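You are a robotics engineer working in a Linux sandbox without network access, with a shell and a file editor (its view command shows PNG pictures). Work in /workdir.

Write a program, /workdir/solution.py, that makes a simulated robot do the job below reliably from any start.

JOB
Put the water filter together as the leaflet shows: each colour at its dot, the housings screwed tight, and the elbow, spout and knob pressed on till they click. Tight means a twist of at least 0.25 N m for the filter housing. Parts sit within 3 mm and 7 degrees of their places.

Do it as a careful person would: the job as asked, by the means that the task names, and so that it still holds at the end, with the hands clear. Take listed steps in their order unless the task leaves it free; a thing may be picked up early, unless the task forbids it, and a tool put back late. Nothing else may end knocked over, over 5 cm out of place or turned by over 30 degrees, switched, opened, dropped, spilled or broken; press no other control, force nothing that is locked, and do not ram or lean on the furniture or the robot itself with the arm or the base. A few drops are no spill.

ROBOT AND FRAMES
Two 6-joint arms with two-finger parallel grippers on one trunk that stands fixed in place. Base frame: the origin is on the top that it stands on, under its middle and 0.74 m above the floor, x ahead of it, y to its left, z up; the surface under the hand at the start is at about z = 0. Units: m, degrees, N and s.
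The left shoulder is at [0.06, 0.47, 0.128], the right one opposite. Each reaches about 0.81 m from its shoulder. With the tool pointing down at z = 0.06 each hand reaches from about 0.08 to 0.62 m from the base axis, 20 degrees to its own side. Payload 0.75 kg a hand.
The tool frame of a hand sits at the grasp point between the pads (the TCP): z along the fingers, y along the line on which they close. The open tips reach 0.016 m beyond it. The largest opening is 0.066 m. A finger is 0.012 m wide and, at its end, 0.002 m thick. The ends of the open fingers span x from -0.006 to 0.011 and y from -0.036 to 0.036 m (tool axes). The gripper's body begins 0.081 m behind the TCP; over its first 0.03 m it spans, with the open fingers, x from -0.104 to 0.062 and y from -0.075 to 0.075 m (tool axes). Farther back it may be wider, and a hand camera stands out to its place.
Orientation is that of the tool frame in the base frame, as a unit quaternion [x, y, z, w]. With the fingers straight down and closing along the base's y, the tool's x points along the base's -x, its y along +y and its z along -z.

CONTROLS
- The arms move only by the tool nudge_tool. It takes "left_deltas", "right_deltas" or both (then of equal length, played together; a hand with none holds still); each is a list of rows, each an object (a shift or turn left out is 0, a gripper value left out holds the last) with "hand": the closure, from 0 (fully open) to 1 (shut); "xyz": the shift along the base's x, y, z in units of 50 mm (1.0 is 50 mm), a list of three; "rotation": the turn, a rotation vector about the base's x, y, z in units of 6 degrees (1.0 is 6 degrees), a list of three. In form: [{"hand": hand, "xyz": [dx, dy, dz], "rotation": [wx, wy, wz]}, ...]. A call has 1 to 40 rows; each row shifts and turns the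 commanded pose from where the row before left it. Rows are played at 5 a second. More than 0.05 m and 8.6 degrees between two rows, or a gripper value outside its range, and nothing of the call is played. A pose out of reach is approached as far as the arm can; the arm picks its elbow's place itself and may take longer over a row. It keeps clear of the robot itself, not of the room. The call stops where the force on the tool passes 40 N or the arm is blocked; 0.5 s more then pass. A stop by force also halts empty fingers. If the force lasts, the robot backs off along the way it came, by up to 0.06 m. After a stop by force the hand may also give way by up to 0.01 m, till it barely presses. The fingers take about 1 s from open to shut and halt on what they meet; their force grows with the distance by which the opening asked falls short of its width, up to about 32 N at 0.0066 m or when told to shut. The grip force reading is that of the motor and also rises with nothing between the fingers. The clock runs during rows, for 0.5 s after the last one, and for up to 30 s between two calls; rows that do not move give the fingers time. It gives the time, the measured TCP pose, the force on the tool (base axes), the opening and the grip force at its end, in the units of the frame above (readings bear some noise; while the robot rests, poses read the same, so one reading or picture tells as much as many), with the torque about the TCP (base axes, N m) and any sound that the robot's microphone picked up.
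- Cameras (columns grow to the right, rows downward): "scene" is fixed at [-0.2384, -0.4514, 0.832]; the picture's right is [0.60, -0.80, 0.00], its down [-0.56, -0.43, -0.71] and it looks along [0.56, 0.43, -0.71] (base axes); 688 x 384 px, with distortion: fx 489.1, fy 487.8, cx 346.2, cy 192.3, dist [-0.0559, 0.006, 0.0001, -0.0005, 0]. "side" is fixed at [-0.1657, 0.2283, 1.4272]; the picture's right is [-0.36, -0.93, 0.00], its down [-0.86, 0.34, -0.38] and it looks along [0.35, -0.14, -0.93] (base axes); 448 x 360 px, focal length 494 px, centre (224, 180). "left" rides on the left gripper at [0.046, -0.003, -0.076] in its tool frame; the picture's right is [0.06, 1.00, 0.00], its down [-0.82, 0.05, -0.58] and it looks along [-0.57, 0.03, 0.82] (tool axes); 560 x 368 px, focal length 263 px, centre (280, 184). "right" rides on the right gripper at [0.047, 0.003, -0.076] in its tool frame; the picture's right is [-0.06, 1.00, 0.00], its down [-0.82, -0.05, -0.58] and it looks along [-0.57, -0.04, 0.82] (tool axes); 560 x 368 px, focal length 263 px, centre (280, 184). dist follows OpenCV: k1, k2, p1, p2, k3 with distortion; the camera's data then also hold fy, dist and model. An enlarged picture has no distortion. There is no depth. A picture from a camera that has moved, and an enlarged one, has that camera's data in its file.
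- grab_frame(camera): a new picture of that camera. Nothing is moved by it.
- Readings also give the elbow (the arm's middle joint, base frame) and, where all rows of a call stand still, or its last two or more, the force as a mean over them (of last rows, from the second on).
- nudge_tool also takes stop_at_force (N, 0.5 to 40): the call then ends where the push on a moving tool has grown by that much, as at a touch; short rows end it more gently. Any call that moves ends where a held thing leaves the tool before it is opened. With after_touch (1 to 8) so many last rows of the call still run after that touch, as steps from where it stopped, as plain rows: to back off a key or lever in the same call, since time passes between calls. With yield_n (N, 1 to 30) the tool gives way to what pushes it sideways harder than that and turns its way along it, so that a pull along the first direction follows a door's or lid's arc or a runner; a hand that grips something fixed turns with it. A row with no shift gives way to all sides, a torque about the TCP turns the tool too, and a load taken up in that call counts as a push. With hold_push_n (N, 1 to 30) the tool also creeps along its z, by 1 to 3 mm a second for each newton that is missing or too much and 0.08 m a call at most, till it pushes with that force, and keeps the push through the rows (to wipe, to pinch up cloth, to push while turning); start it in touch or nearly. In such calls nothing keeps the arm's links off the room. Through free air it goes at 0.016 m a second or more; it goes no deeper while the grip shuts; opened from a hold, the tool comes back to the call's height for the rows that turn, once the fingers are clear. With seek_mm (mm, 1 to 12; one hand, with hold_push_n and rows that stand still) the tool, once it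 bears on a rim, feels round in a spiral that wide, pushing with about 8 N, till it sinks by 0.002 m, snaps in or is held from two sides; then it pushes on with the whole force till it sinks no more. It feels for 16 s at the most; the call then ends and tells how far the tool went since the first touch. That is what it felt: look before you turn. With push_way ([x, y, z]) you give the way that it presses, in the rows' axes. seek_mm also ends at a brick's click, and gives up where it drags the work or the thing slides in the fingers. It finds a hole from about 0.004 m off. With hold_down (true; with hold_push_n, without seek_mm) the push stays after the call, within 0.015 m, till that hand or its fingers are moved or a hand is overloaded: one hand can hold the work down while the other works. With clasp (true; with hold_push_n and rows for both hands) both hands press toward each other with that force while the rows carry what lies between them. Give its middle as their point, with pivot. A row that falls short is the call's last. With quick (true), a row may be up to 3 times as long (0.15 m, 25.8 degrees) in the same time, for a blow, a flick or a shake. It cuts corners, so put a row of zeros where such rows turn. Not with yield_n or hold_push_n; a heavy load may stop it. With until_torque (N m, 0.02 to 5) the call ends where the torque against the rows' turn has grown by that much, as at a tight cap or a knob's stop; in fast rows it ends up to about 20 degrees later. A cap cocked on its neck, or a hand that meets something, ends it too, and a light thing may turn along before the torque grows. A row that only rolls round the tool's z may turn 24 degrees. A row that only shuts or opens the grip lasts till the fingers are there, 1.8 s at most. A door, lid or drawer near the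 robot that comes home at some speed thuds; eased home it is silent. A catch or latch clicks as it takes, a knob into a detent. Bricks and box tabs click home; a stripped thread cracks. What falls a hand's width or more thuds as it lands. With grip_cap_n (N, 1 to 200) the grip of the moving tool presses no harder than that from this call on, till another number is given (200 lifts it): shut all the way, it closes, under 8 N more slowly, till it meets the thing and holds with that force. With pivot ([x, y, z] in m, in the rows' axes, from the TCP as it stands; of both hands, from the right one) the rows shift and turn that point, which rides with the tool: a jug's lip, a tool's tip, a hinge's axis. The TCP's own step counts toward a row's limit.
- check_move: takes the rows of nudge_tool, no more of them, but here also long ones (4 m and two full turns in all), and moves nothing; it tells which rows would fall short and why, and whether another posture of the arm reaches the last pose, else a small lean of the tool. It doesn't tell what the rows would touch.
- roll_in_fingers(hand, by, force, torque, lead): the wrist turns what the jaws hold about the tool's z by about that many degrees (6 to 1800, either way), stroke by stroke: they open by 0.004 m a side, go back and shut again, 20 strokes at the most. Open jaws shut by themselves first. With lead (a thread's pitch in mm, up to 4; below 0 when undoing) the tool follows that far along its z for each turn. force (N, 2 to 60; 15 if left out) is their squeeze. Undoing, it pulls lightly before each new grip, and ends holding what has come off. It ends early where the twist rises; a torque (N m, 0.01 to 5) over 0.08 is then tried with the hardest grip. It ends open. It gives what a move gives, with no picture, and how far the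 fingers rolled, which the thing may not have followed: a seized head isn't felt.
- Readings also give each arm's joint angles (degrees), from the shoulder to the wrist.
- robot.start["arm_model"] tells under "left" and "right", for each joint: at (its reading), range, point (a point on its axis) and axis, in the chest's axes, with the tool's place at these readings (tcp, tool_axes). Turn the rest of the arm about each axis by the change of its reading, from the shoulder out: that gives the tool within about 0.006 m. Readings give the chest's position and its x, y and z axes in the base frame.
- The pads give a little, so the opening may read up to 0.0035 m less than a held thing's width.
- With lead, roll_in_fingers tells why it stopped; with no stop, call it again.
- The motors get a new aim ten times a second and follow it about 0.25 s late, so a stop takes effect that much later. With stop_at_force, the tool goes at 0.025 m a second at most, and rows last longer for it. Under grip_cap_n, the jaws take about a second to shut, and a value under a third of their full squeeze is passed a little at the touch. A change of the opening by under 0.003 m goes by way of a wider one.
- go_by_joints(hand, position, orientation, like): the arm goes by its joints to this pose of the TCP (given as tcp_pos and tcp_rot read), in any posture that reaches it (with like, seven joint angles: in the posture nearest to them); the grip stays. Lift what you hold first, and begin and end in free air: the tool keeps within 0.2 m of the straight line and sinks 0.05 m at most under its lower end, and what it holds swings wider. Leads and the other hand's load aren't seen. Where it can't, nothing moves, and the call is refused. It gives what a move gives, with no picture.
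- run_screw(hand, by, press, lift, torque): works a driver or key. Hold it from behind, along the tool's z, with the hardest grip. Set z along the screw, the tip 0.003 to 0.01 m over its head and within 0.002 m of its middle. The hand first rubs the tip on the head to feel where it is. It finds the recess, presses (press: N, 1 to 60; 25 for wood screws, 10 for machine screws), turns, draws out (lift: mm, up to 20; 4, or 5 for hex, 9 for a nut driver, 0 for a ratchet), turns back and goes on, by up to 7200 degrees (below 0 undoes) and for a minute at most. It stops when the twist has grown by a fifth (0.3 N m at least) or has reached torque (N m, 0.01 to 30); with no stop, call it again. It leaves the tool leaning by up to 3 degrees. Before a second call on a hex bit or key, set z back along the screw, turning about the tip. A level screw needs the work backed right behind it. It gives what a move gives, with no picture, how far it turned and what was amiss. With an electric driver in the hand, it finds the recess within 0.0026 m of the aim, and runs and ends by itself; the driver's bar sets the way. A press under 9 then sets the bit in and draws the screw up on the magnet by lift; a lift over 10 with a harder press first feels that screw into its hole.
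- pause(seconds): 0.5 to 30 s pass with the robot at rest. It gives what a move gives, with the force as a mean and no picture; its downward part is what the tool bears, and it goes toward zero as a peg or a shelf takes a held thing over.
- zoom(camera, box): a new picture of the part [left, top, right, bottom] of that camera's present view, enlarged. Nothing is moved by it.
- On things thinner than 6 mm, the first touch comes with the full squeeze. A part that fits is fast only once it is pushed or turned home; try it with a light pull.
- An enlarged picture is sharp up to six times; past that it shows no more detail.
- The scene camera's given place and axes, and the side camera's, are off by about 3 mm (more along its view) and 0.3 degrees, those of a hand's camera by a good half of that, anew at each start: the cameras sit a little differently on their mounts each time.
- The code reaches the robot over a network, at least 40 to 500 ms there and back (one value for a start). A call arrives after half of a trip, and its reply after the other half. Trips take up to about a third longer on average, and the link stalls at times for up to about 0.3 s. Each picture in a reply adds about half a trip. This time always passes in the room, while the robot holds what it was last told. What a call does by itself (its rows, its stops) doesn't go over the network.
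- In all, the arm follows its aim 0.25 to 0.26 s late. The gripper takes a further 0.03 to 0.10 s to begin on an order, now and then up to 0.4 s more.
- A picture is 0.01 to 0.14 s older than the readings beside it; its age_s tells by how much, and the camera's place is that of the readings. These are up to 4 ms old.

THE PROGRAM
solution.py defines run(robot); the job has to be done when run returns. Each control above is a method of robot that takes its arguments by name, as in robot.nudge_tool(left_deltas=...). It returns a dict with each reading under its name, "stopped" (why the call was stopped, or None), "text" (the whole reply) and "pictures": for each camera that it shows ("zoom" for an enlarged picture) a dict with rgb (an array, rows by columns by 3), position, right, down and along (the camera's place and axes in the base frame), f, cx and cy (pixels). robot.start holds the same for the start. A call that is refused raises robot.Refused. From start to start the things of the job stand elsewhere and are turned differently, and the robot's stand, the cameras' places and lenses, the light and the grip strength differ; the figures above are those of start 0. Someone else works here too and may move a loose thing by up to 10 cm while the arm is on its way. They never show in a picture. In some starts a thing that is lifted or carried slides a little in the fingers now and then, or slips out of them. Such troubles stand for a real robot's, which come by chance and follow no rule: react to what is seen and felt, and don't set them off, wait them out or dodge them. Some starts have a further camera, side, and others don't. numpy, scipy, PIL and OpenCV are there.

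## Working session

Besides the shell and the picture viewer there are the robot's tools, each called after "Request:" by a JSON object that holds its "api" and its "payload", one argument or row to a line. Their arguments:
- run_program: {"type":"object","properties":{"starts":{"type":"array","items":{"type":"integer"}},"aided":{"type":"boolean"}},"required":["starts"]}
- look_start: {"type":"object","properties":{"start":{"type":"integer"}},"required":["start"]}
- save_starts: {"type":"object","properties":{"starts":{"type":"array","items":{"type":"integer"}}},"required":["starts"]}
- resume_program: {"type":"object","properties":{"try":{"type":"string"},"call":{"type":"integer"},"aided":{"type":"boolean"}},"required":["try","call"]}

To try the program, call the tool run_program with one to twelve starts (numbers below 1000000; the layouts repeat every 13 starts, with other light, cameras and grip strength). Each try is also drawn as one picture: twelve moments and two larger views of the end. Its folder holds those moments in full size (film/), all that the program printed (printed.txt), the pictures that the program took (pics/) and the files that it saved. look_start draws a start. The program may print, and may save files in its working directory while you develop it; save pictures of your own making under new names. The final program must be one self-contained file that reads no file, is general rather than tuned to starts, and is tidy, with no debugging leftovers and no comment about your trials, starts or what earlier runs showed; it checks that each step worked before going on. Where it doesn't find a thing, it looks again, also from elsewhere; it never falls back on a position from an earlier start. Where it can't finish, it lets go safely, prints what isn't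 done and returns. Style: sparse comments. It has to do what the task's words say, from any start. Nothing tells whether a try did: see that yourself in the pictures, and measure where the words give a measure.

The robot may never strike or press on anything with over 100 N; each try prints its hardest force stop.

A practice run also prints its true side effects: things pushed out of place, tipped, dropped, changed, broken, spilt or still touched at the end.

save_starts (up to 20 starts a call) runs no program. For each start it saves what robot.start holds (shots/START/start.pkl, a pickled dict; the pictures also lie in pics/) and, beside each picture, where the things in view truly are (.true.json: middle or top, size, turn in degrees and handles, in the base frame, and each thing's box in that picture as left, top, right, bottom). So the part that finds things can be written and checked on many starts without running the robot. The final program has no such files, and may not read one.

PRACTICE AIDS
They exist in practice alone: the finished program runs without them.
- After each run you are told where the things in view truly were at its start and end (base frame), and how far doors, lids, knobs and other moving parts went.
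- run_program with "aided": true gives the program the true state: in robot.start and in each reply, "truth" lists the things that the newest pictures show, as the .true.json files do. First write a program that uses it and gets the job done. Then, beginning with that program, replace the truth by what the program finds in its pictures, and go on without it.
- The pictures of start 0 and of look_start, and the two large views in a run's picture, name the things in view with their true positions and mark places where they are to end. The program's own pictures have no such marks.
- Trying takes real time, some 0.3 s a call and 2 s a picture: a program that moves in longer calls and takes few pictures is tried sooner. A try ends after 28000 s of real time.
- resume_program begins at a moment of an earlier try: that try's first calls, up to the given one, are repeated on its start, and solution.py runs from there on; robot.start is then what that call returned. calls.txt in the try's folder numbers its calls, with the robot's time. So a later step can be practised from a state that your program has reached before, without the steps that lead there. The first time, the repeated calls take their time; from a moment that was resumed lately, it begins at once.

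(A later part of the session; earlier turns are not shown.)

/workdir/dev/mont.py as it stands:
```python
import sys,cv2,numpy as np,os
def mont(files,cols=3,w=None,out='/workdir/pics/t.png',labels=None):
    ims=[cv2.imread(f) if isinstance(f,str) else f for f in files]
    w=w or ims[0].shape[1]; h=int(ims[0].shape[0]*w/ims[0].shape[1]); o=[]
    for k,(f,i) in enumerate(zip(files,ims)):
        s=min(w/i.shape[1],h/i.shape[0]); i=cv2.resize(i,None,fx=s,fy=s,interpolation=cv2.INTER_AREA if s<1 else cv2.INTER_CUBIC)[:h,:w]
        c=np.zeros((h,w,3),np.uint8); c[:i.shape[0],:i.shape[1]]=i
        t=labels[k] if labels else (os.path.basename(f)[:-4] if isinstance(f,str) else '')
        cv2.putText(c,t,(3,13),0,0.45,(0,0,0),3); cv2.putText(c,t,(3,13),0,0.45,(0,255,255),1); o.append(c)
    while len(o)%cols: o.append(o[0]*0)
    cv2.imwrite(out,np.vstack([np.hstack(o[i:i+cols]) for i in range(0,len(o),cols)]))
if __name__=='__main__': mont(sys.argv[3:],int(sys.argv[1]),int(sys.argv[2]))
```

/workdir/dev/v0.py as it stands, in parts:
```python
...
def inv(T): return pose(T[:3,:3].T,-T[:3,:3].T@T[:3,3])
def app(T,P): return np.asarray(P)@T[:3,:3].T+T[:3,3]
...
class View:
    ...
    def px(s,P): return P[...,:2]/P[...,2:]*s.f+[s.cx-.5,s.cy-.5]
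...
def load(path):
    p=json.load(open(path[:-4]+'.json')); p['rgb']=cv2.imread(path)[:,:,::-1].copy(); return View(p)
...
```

```bash
cd /workdir/runs/006_start1; cut -c1-200 out.txt; ls pics | grep png; Z=($(ls pics/*_zoom.png)); python3 /workdir/dev/mont.py 2 800 ${Z[@]:0:4}; python3 -c "
import cv2; i=cv2.imread('/workdir/pics/t.png'); cv2.imwrite('/workdir/pics/t1.png',i[::-1,::-1])"; python3 /workdir/dev/mont.py 3 600 $(ls pics/*_right.png | tail -3) ${Z[@]:4:6};python3 -c "
import cv2,numpy as np; i=cv2.imread('/workdir/pics/t.png'); cv2.imwrite('/workdir/pics/t.png',(255*(i/255)**.6).astype(np.uint8))"
```

```text
1 1.0 right None [ 0.301  -0.3506  0.2503] lag [ 1.  -0.6  0.3] [-0.2  0.3 -0.1] F [2.5, 0.9, 2.3] T [-0.03, -0.03, 0.03] gap 0.0663 0.0 [26.4, -16.7, 0.0, 103.4, -0.1, 93.7, 26.4] 
2 3.2 left None [0.3743 0.1897 0.2407] lag [-0.9  4.8 -4.9] [ 0.7  0.3 -0. ] F [-1.1, 2.0, -1.2] T [0.01, 0.07, -0.03] gap 0.0661 0.0 [48.1, -1.8, 0.0, 93.2, -14.5, 68.6, 35.8] 
6 4.9 left None [0.3747 0.0593 0.2393] lag [-0.5  4.4 -6.3] [ 0.8  0.1 -0.1] F [-2.4, 4.8, -1.9] T [-0.04, 0.03, -0.03] gap 0.0661 0.0 [59.1, 19.7, 0.0, 64.6, -17.7, 78.5, 44.6] 
10 7.7 left None [0.3316 0.348  0.2017] lag [ 1.6 -2.   1.7] [ 0.5 -0.1 -0.7] F [3.0, -1.3, 1.0] T [-0.02, -0.01, -0.03] gap 0.0661 0.1 [24.5, -11.3, 0.0, 107.5, -0.5, 83.9, 23.8] 
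11 9.8 right None [ 0.401  -0.1544  0.2202] lag [ 1.  -4.4  0.2] [ 0.3  0.  -0.3] F [2.0, -0.1, 1.2] T [-0.01, 0.03, 0.02] gap 0.0663 0.0 [46.6, -6.4, 0.0, 112.7, -20.9, 25.7, 26.8] 
12 10.6 right None [ 0.4016 -0.1539  0.2198] lag [ 1.6 -3.9 -0.2] [ 0.2 -0.2 -0.1] F [1.3, 0.0, 1.9] T [-0.03, 0.02, 0.01] gap 0.0663 0.0 [46.6, -6.3, 0.0, 112.8, -21.2, 25.3, 27.0] 
15 12.0 right None [ 0.401  -0.1534  0.218 ] lag [ 1.  -3.4 -2. ] [ 0.2  0.1 -0.1] F [-0.2, -0.6, 0.5] T [0.08, -0.02, 0.01] gap 0.0329 0.0 [46.7, -6.1, 0.0, 112.8, -21.1, 25.5, 26.9] 
18 13.5 right None [ 0.401  -0.1533  0.2179] lag [ 1.  -3.3 -2.1] [ 0.2  0.1 -0.1] F [-0.2, -0.4, 0.7] T [-0.07, 0.04, -0.04] gap 0.0 18.5 [46.7, -6.1, 0.0, 112.8, -21.1, 25.5, 27.0] 
21 15.8 right None [ 0.2998 -0.104   0.1951] lag [-0.2 -4.  -4.9] [-0.2  0.2 -0.5] F [-1.9, -3.7, -1.8] T [-0.01, -0.06, -0.02] gap 0.0 18.4 [56.8, 15.6, 0.0, 75.5, 0.0, 89.1, 17.2] 
23 18.7 right None [ 0.2995 -0.1046  0.196 ] lag [-0.5 -4.6 -4. ] [-1.4 -0.1  0.4] F [-1.1, -3.0, -1.8] T [-0.03, -0.02, 0.04] gap 0.0 18.0 [57.2, 16.2, 0.0, 74.5, -0.8, 90.4, 96.9] 
24 20.3 right None [ 0.3001 -0.1037  0.1961] lag [ 0.1 -3.7 -3.9] [-1.2 -0.4  0.1] F [0.3, -0.7, -0.1] T [-0.09, -0.03, 0.03] gap 0.0661 0.2 [57.2, 16.2, 0.0, 74.5, -0.9, 90.1, 97.0] 
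26 23.4 right None [ 0.2983 -0.0996  0.1955] lag [-1.7  0.4 -4.5] [ 0.1  0.3 -0.1] F [0.1, 1.8, 1.0] T [0.0, 0.0, -0.04] gap 0.0661 0.0 [57.1, 16.2, 0.0, 74.6, 0.3, 89.3, 7.2] 
27 24.2 right None [ 0.2984 -0.0997  0.1955] lag [-1.6  0.3 -4.5] [ 0.1  0.3 -0.1] F [1.2, 1.6, 0.5] T [0.0, -0.05, -0.04] gap 0.0661 0.1 [57.1, 16.2, 0.0, 74.6, 0.3, 89.3, 7.1] 
29 25.1 right None [ 0.2984 -0.0998  0.1954] lag [-1.6  0.2 -4.6] [ 0.1  0.4 -0.1] F [1.1, 2.1, 0.4] T [0.02, -0.05, -0.04] gap 0.0661 0.1 [57.1, 16.2, 0.0, 74.7, 0.3, 89.3, 7.1] 
30 26.7 right None [ 0.2985 -0.1     0.1953] lag [-1.5  0.  -4.7] [ 0.1  0.4 -0.1] F [1.0, 2.2, 1.5] T [-0.05, -0.03, -0.05] gap 0.0 16.3 [57.1, 16.2, 0.0, 74.7, 0.3, 89.3, 7.1] 
000_left.png
000_right.png
000_scene.png
000_side.png
003_left.png
004_zoom.png
005_zoom.png
007_left.png
008_zoom.png
010_zoom.png
015_right.png
016_zoom.png
018_right.png
019_zoom.png
021_right.png
022_zoom.png
025_scene.png
028_zoom.png
032_zoom.png
035_zoom.png
036_side.png
```

View /workdir/pics/t1.png

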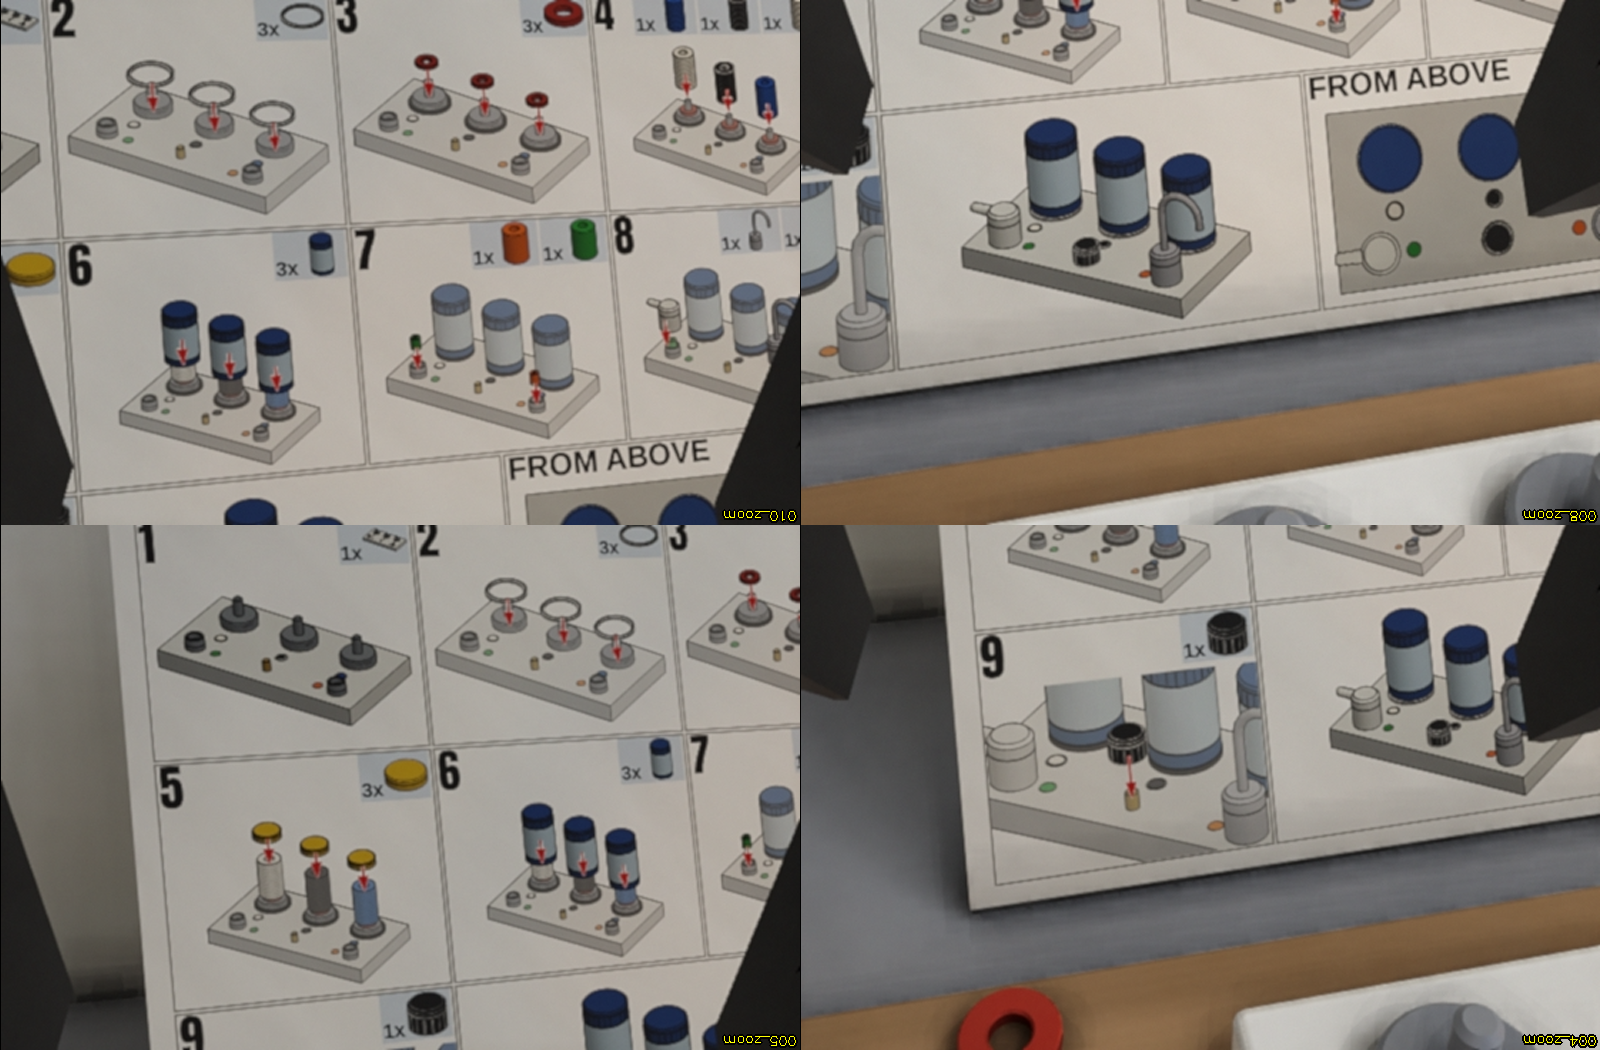

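View /workdir/pics/t.png

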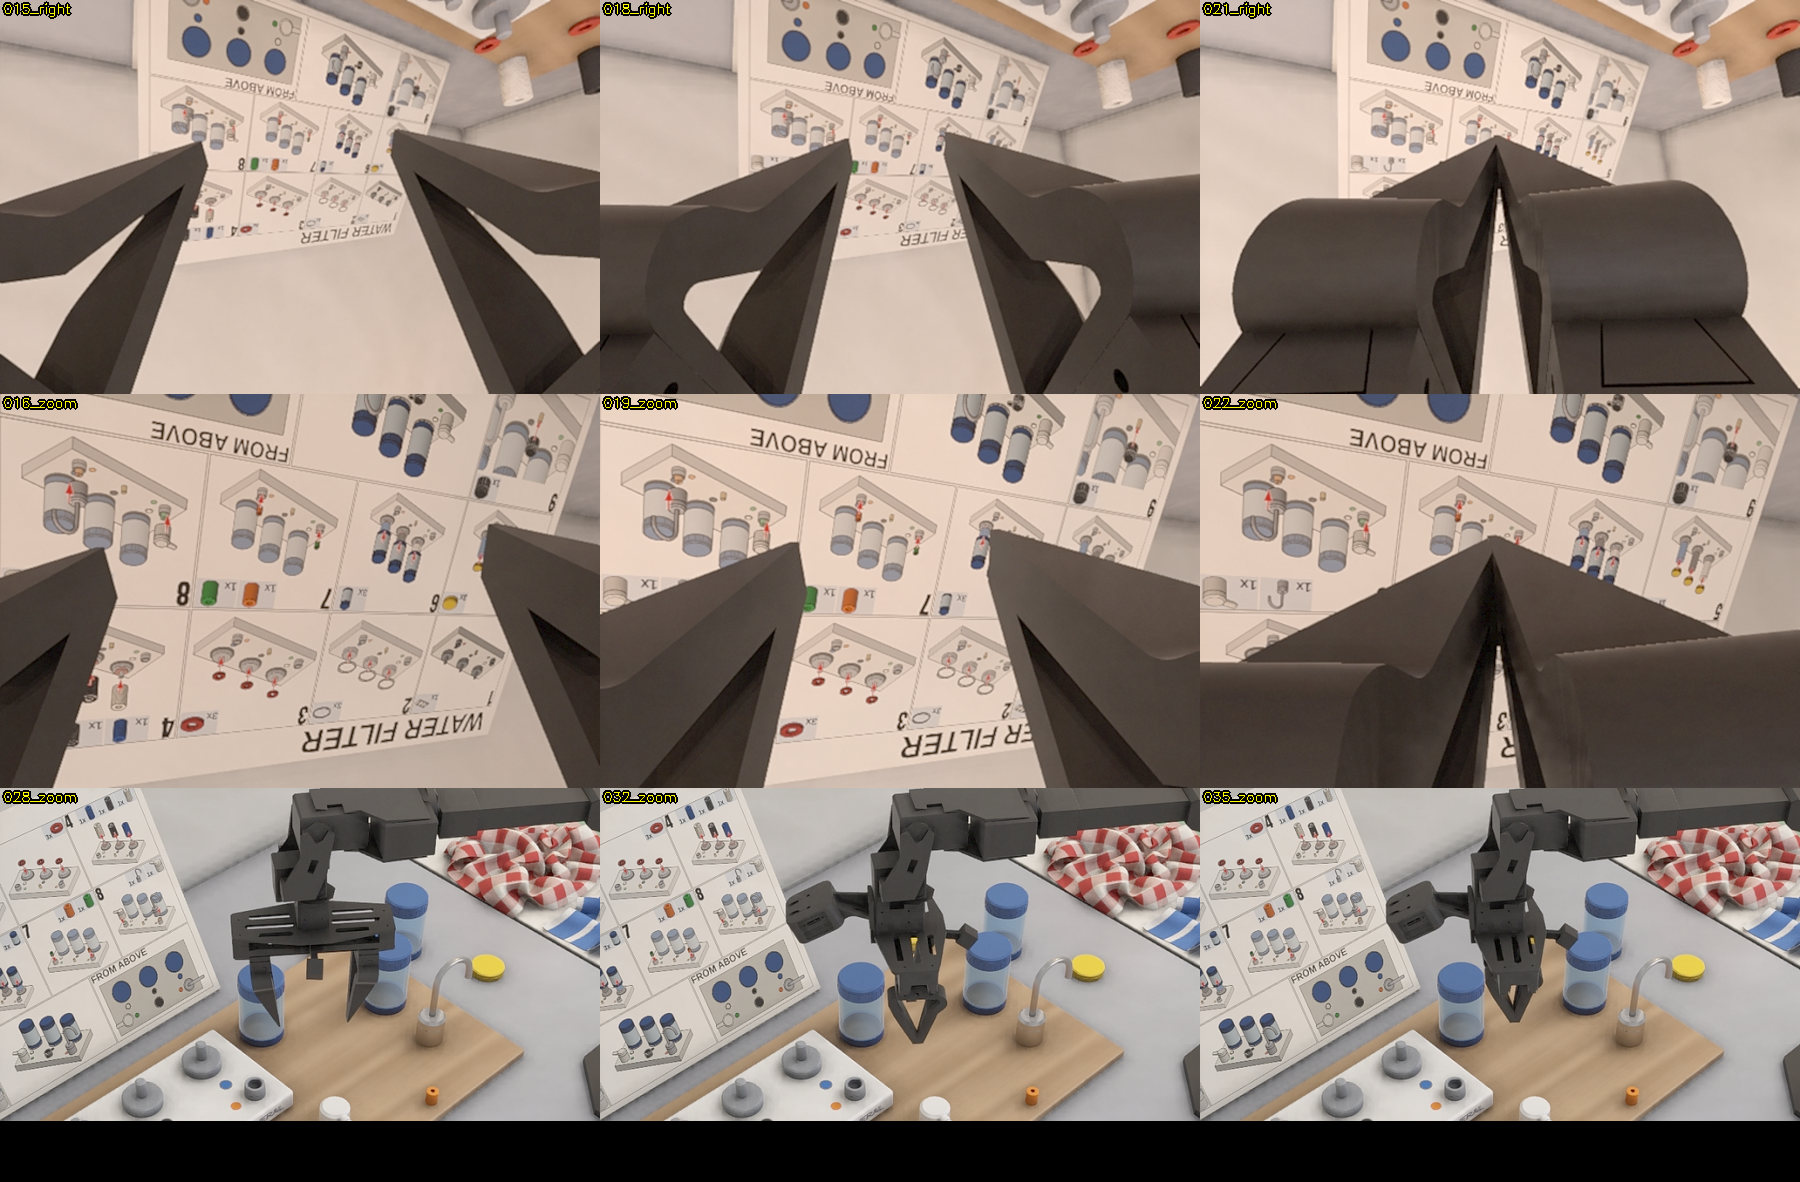

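```bash
cd /workdir/dev
cat > ortho.py <<'E'
from v0 import *
from mont import mont
def ortho(v,z=0,res=.002):
    y,x=np.meshgrid(np.arange(.8,-.8,-res),np.arange(.9,-.2,-res)); P=np.stack([x,y,0*x+z],-1)
    im=cv2.remap(v.rgb[:,:,::-1],*[a.astype(np.float32) for a in np.moveaxis(v.px(app(inv(v.T),P)),-1,0)],cv2.INTER_LINEAR)
    for X in np.arange(-.1,.9,.1):
        for Y in np.arange(-.7,.8,.1): cv2.circle(im,(int((.8-Y)/res),int((.9-X)/res)),2 if abs(X*Y)>1e-6 else 3,(0,0,255) if abs(X*Y)>1e-6 else (0,255,0),-1)
    return im
if __name__=='__main__':
    mont([ortho(load(f'/workdir/shots/{n}/pics/000_side.png')) for n in (0,2,4,6,7,9,10,12,5)],3,600,labels='0 2 4 6 7 9 10 12 5'.split())
E
python3 ortho.py
```

```text
(no output)
```

View /workdir/pics/t.png

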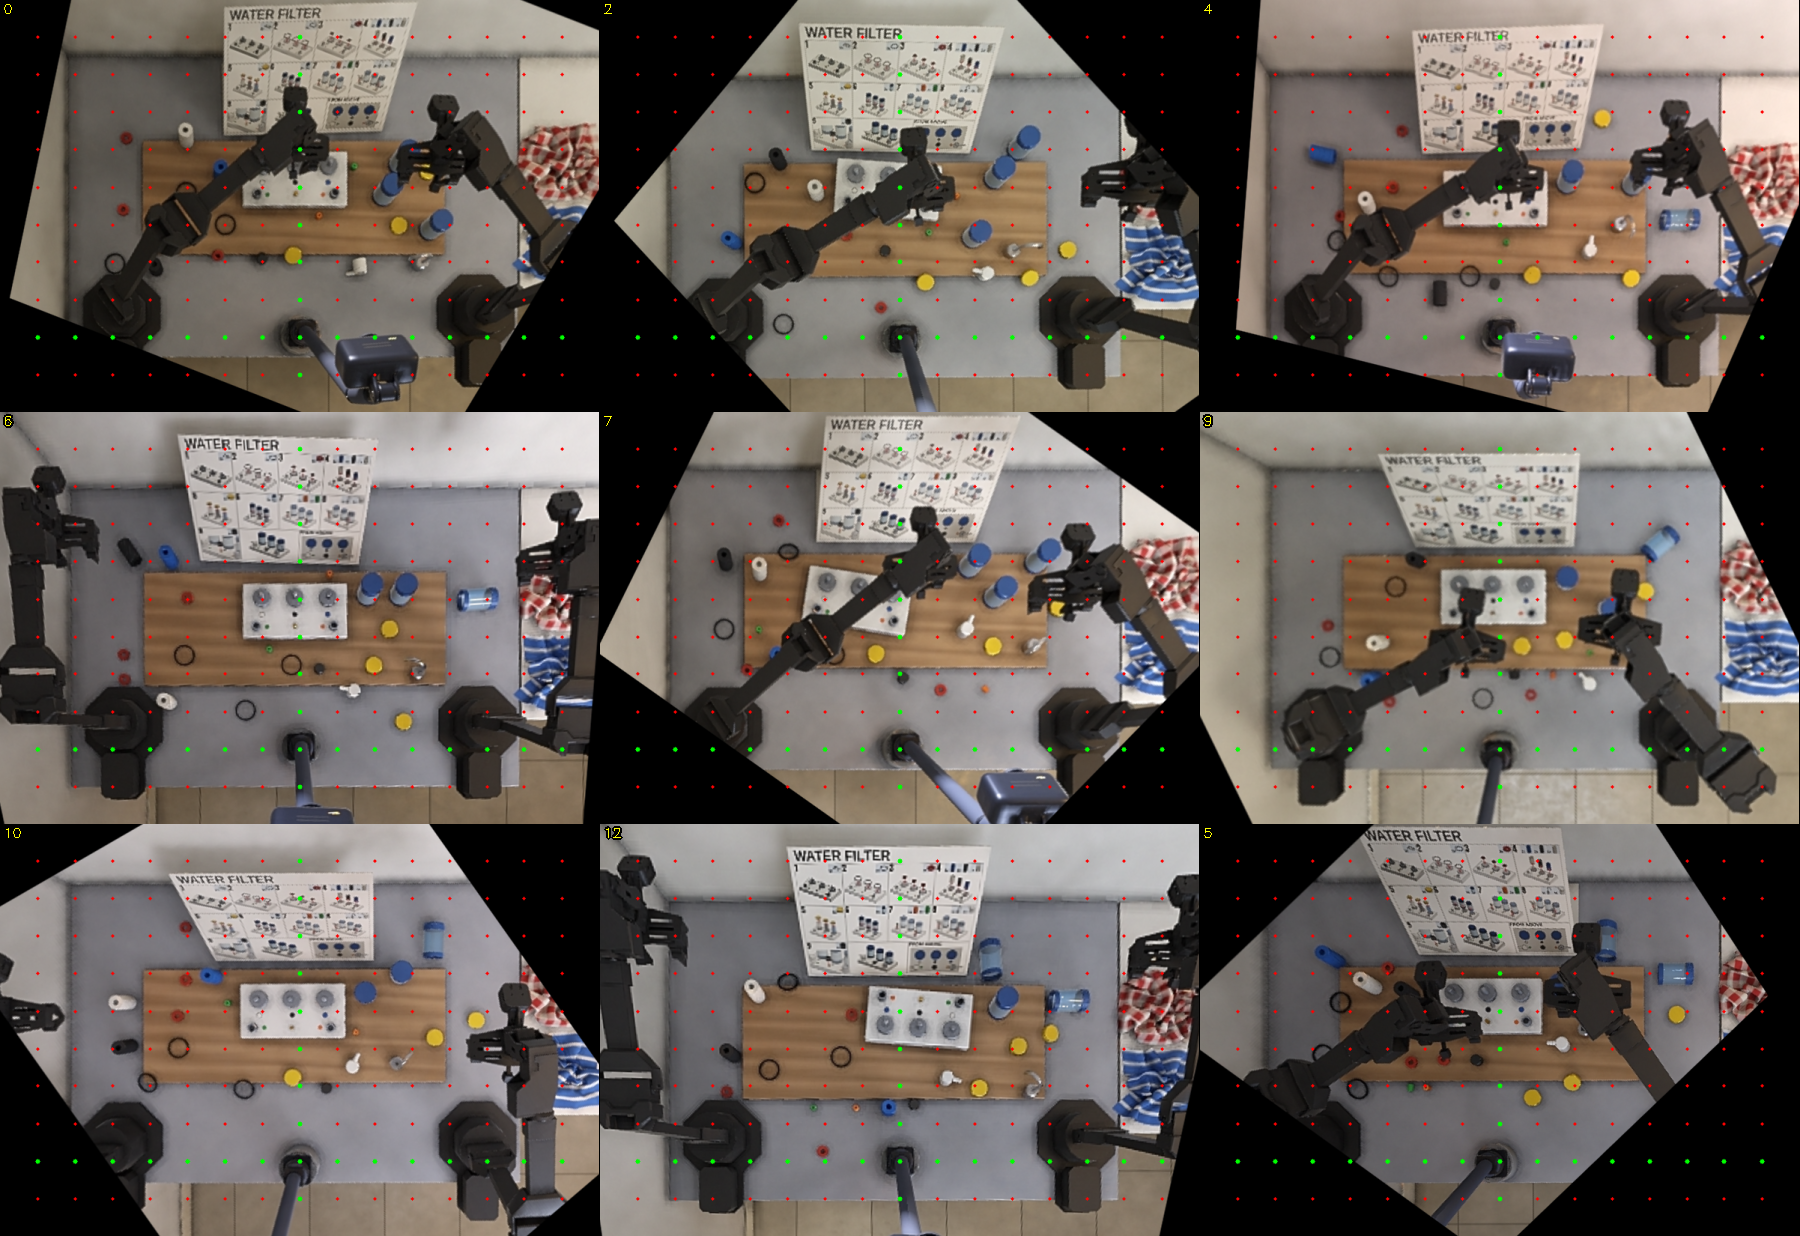

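```bash
cd /workdir; ls -la . dev runs; wc -l dev/*.py
```

```text
.:
total 40
drwxr-xr-x  8 agent agent 4096 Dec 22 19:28 .
drwxr-xr-x 22 root  root  4096 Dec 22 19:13 ..
drwx------  3 agent agent 4096 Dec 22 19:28 .config
drwxr-xr-x  3 agent agent 4096 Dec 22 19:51 dev
drwxr-xr-x  2 agent agent 4096 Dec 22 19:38 pics
drwxr-xr-x 12 agent agent 4096 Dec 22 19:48 runs
drwxr-xr-x 15 agent agent 4096 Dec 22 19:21 shots
-rw-r--r--  1 agent agent  929 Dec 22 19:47 solution.py
drwxr-xr-x  3 agent agent 4096 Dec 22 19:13 start0

dev:
total 152
drwxr-xr-x 3 agent agent  4096 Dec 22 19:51 .
drwxr-xr-x 8 agent agent  4096 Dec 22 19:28 ..
drwxr-xr-x 2 agent agent  4096 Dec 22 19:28 __pycache__
-rw-r--r-- 1 agent agent  1538 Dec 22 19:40 ba.py
-rw-r--r-- 1 agent agent 91421 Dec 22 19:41 cal.pkl
-rw-r--r-- 1 agent agent   518 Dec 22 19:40 cal1.py
-rw-r--r-- 1 agent agent  1294 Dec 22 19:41 cal2.py
-rw-r--r-- 1 agent agent  1519 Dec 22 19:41 cal3.py
-rw-r--r-- 1 agent agent   646 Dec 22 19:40 g.pkl
-rw-r--r-- 1 agent agent  1125 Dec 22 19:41 kin0.py
-rw-r--r-- 1 agent agent   736 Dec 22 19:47 lag.py
-rw-r--r-- 1 agent agent  3056 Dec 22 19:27 lib0.py
-rw-r--r-- 1 agent agent   895 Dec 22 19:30 mont.py
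-rw-r--r-- 1 agent agent   657 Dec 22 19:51 ortho.py
-rw-r--r-- 1 agent agent  7290 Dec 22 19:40 v0.py

runs:
total 48
drwxr-xr-x 12 agent agent 4096 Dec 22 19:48 .
drwxr-xr-x  8 agent agent 4096 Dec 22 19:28 ..
drwxr-xr-x  4 agent agent 4096 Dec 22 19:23 002_start1
drwxr-xr-x  4 agent agent 4096 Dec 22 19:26 003_start1
drwxr-xr-x  4 agent agent 4096 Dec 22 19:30 004_start1
drwxr-xr-x  4 agent agent 4096 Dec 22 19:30 004_start10
drwxr-xr-x  4 agent agent 4096 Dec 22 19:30 004_start3
drwxr-xr-x  4 agent agent 4096 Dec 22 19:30 004_start8
drwxr-xr-x  4 agent agent 4096 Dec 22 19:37 005_start1
drwxr-xr-x  4 agent agent 4096 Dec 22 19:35 005_start4
drwxr-xr-x  4 agent agent 4096 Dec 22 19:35 005_start5
drwxr-xr-x  4 agent agent 4096 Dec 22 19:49 006_start1
   23 dev/ba.py
    8 dev/cal1.py
   17 dev/cal2.py
   27 dev/cal3.py
   14 dev/kin0.py
   14 dev/lag.py
   48 dev/lib0.py
   12 dev/mont.py
   10 dev/ortho.py
  102 dev/v0.py
  275 total
```

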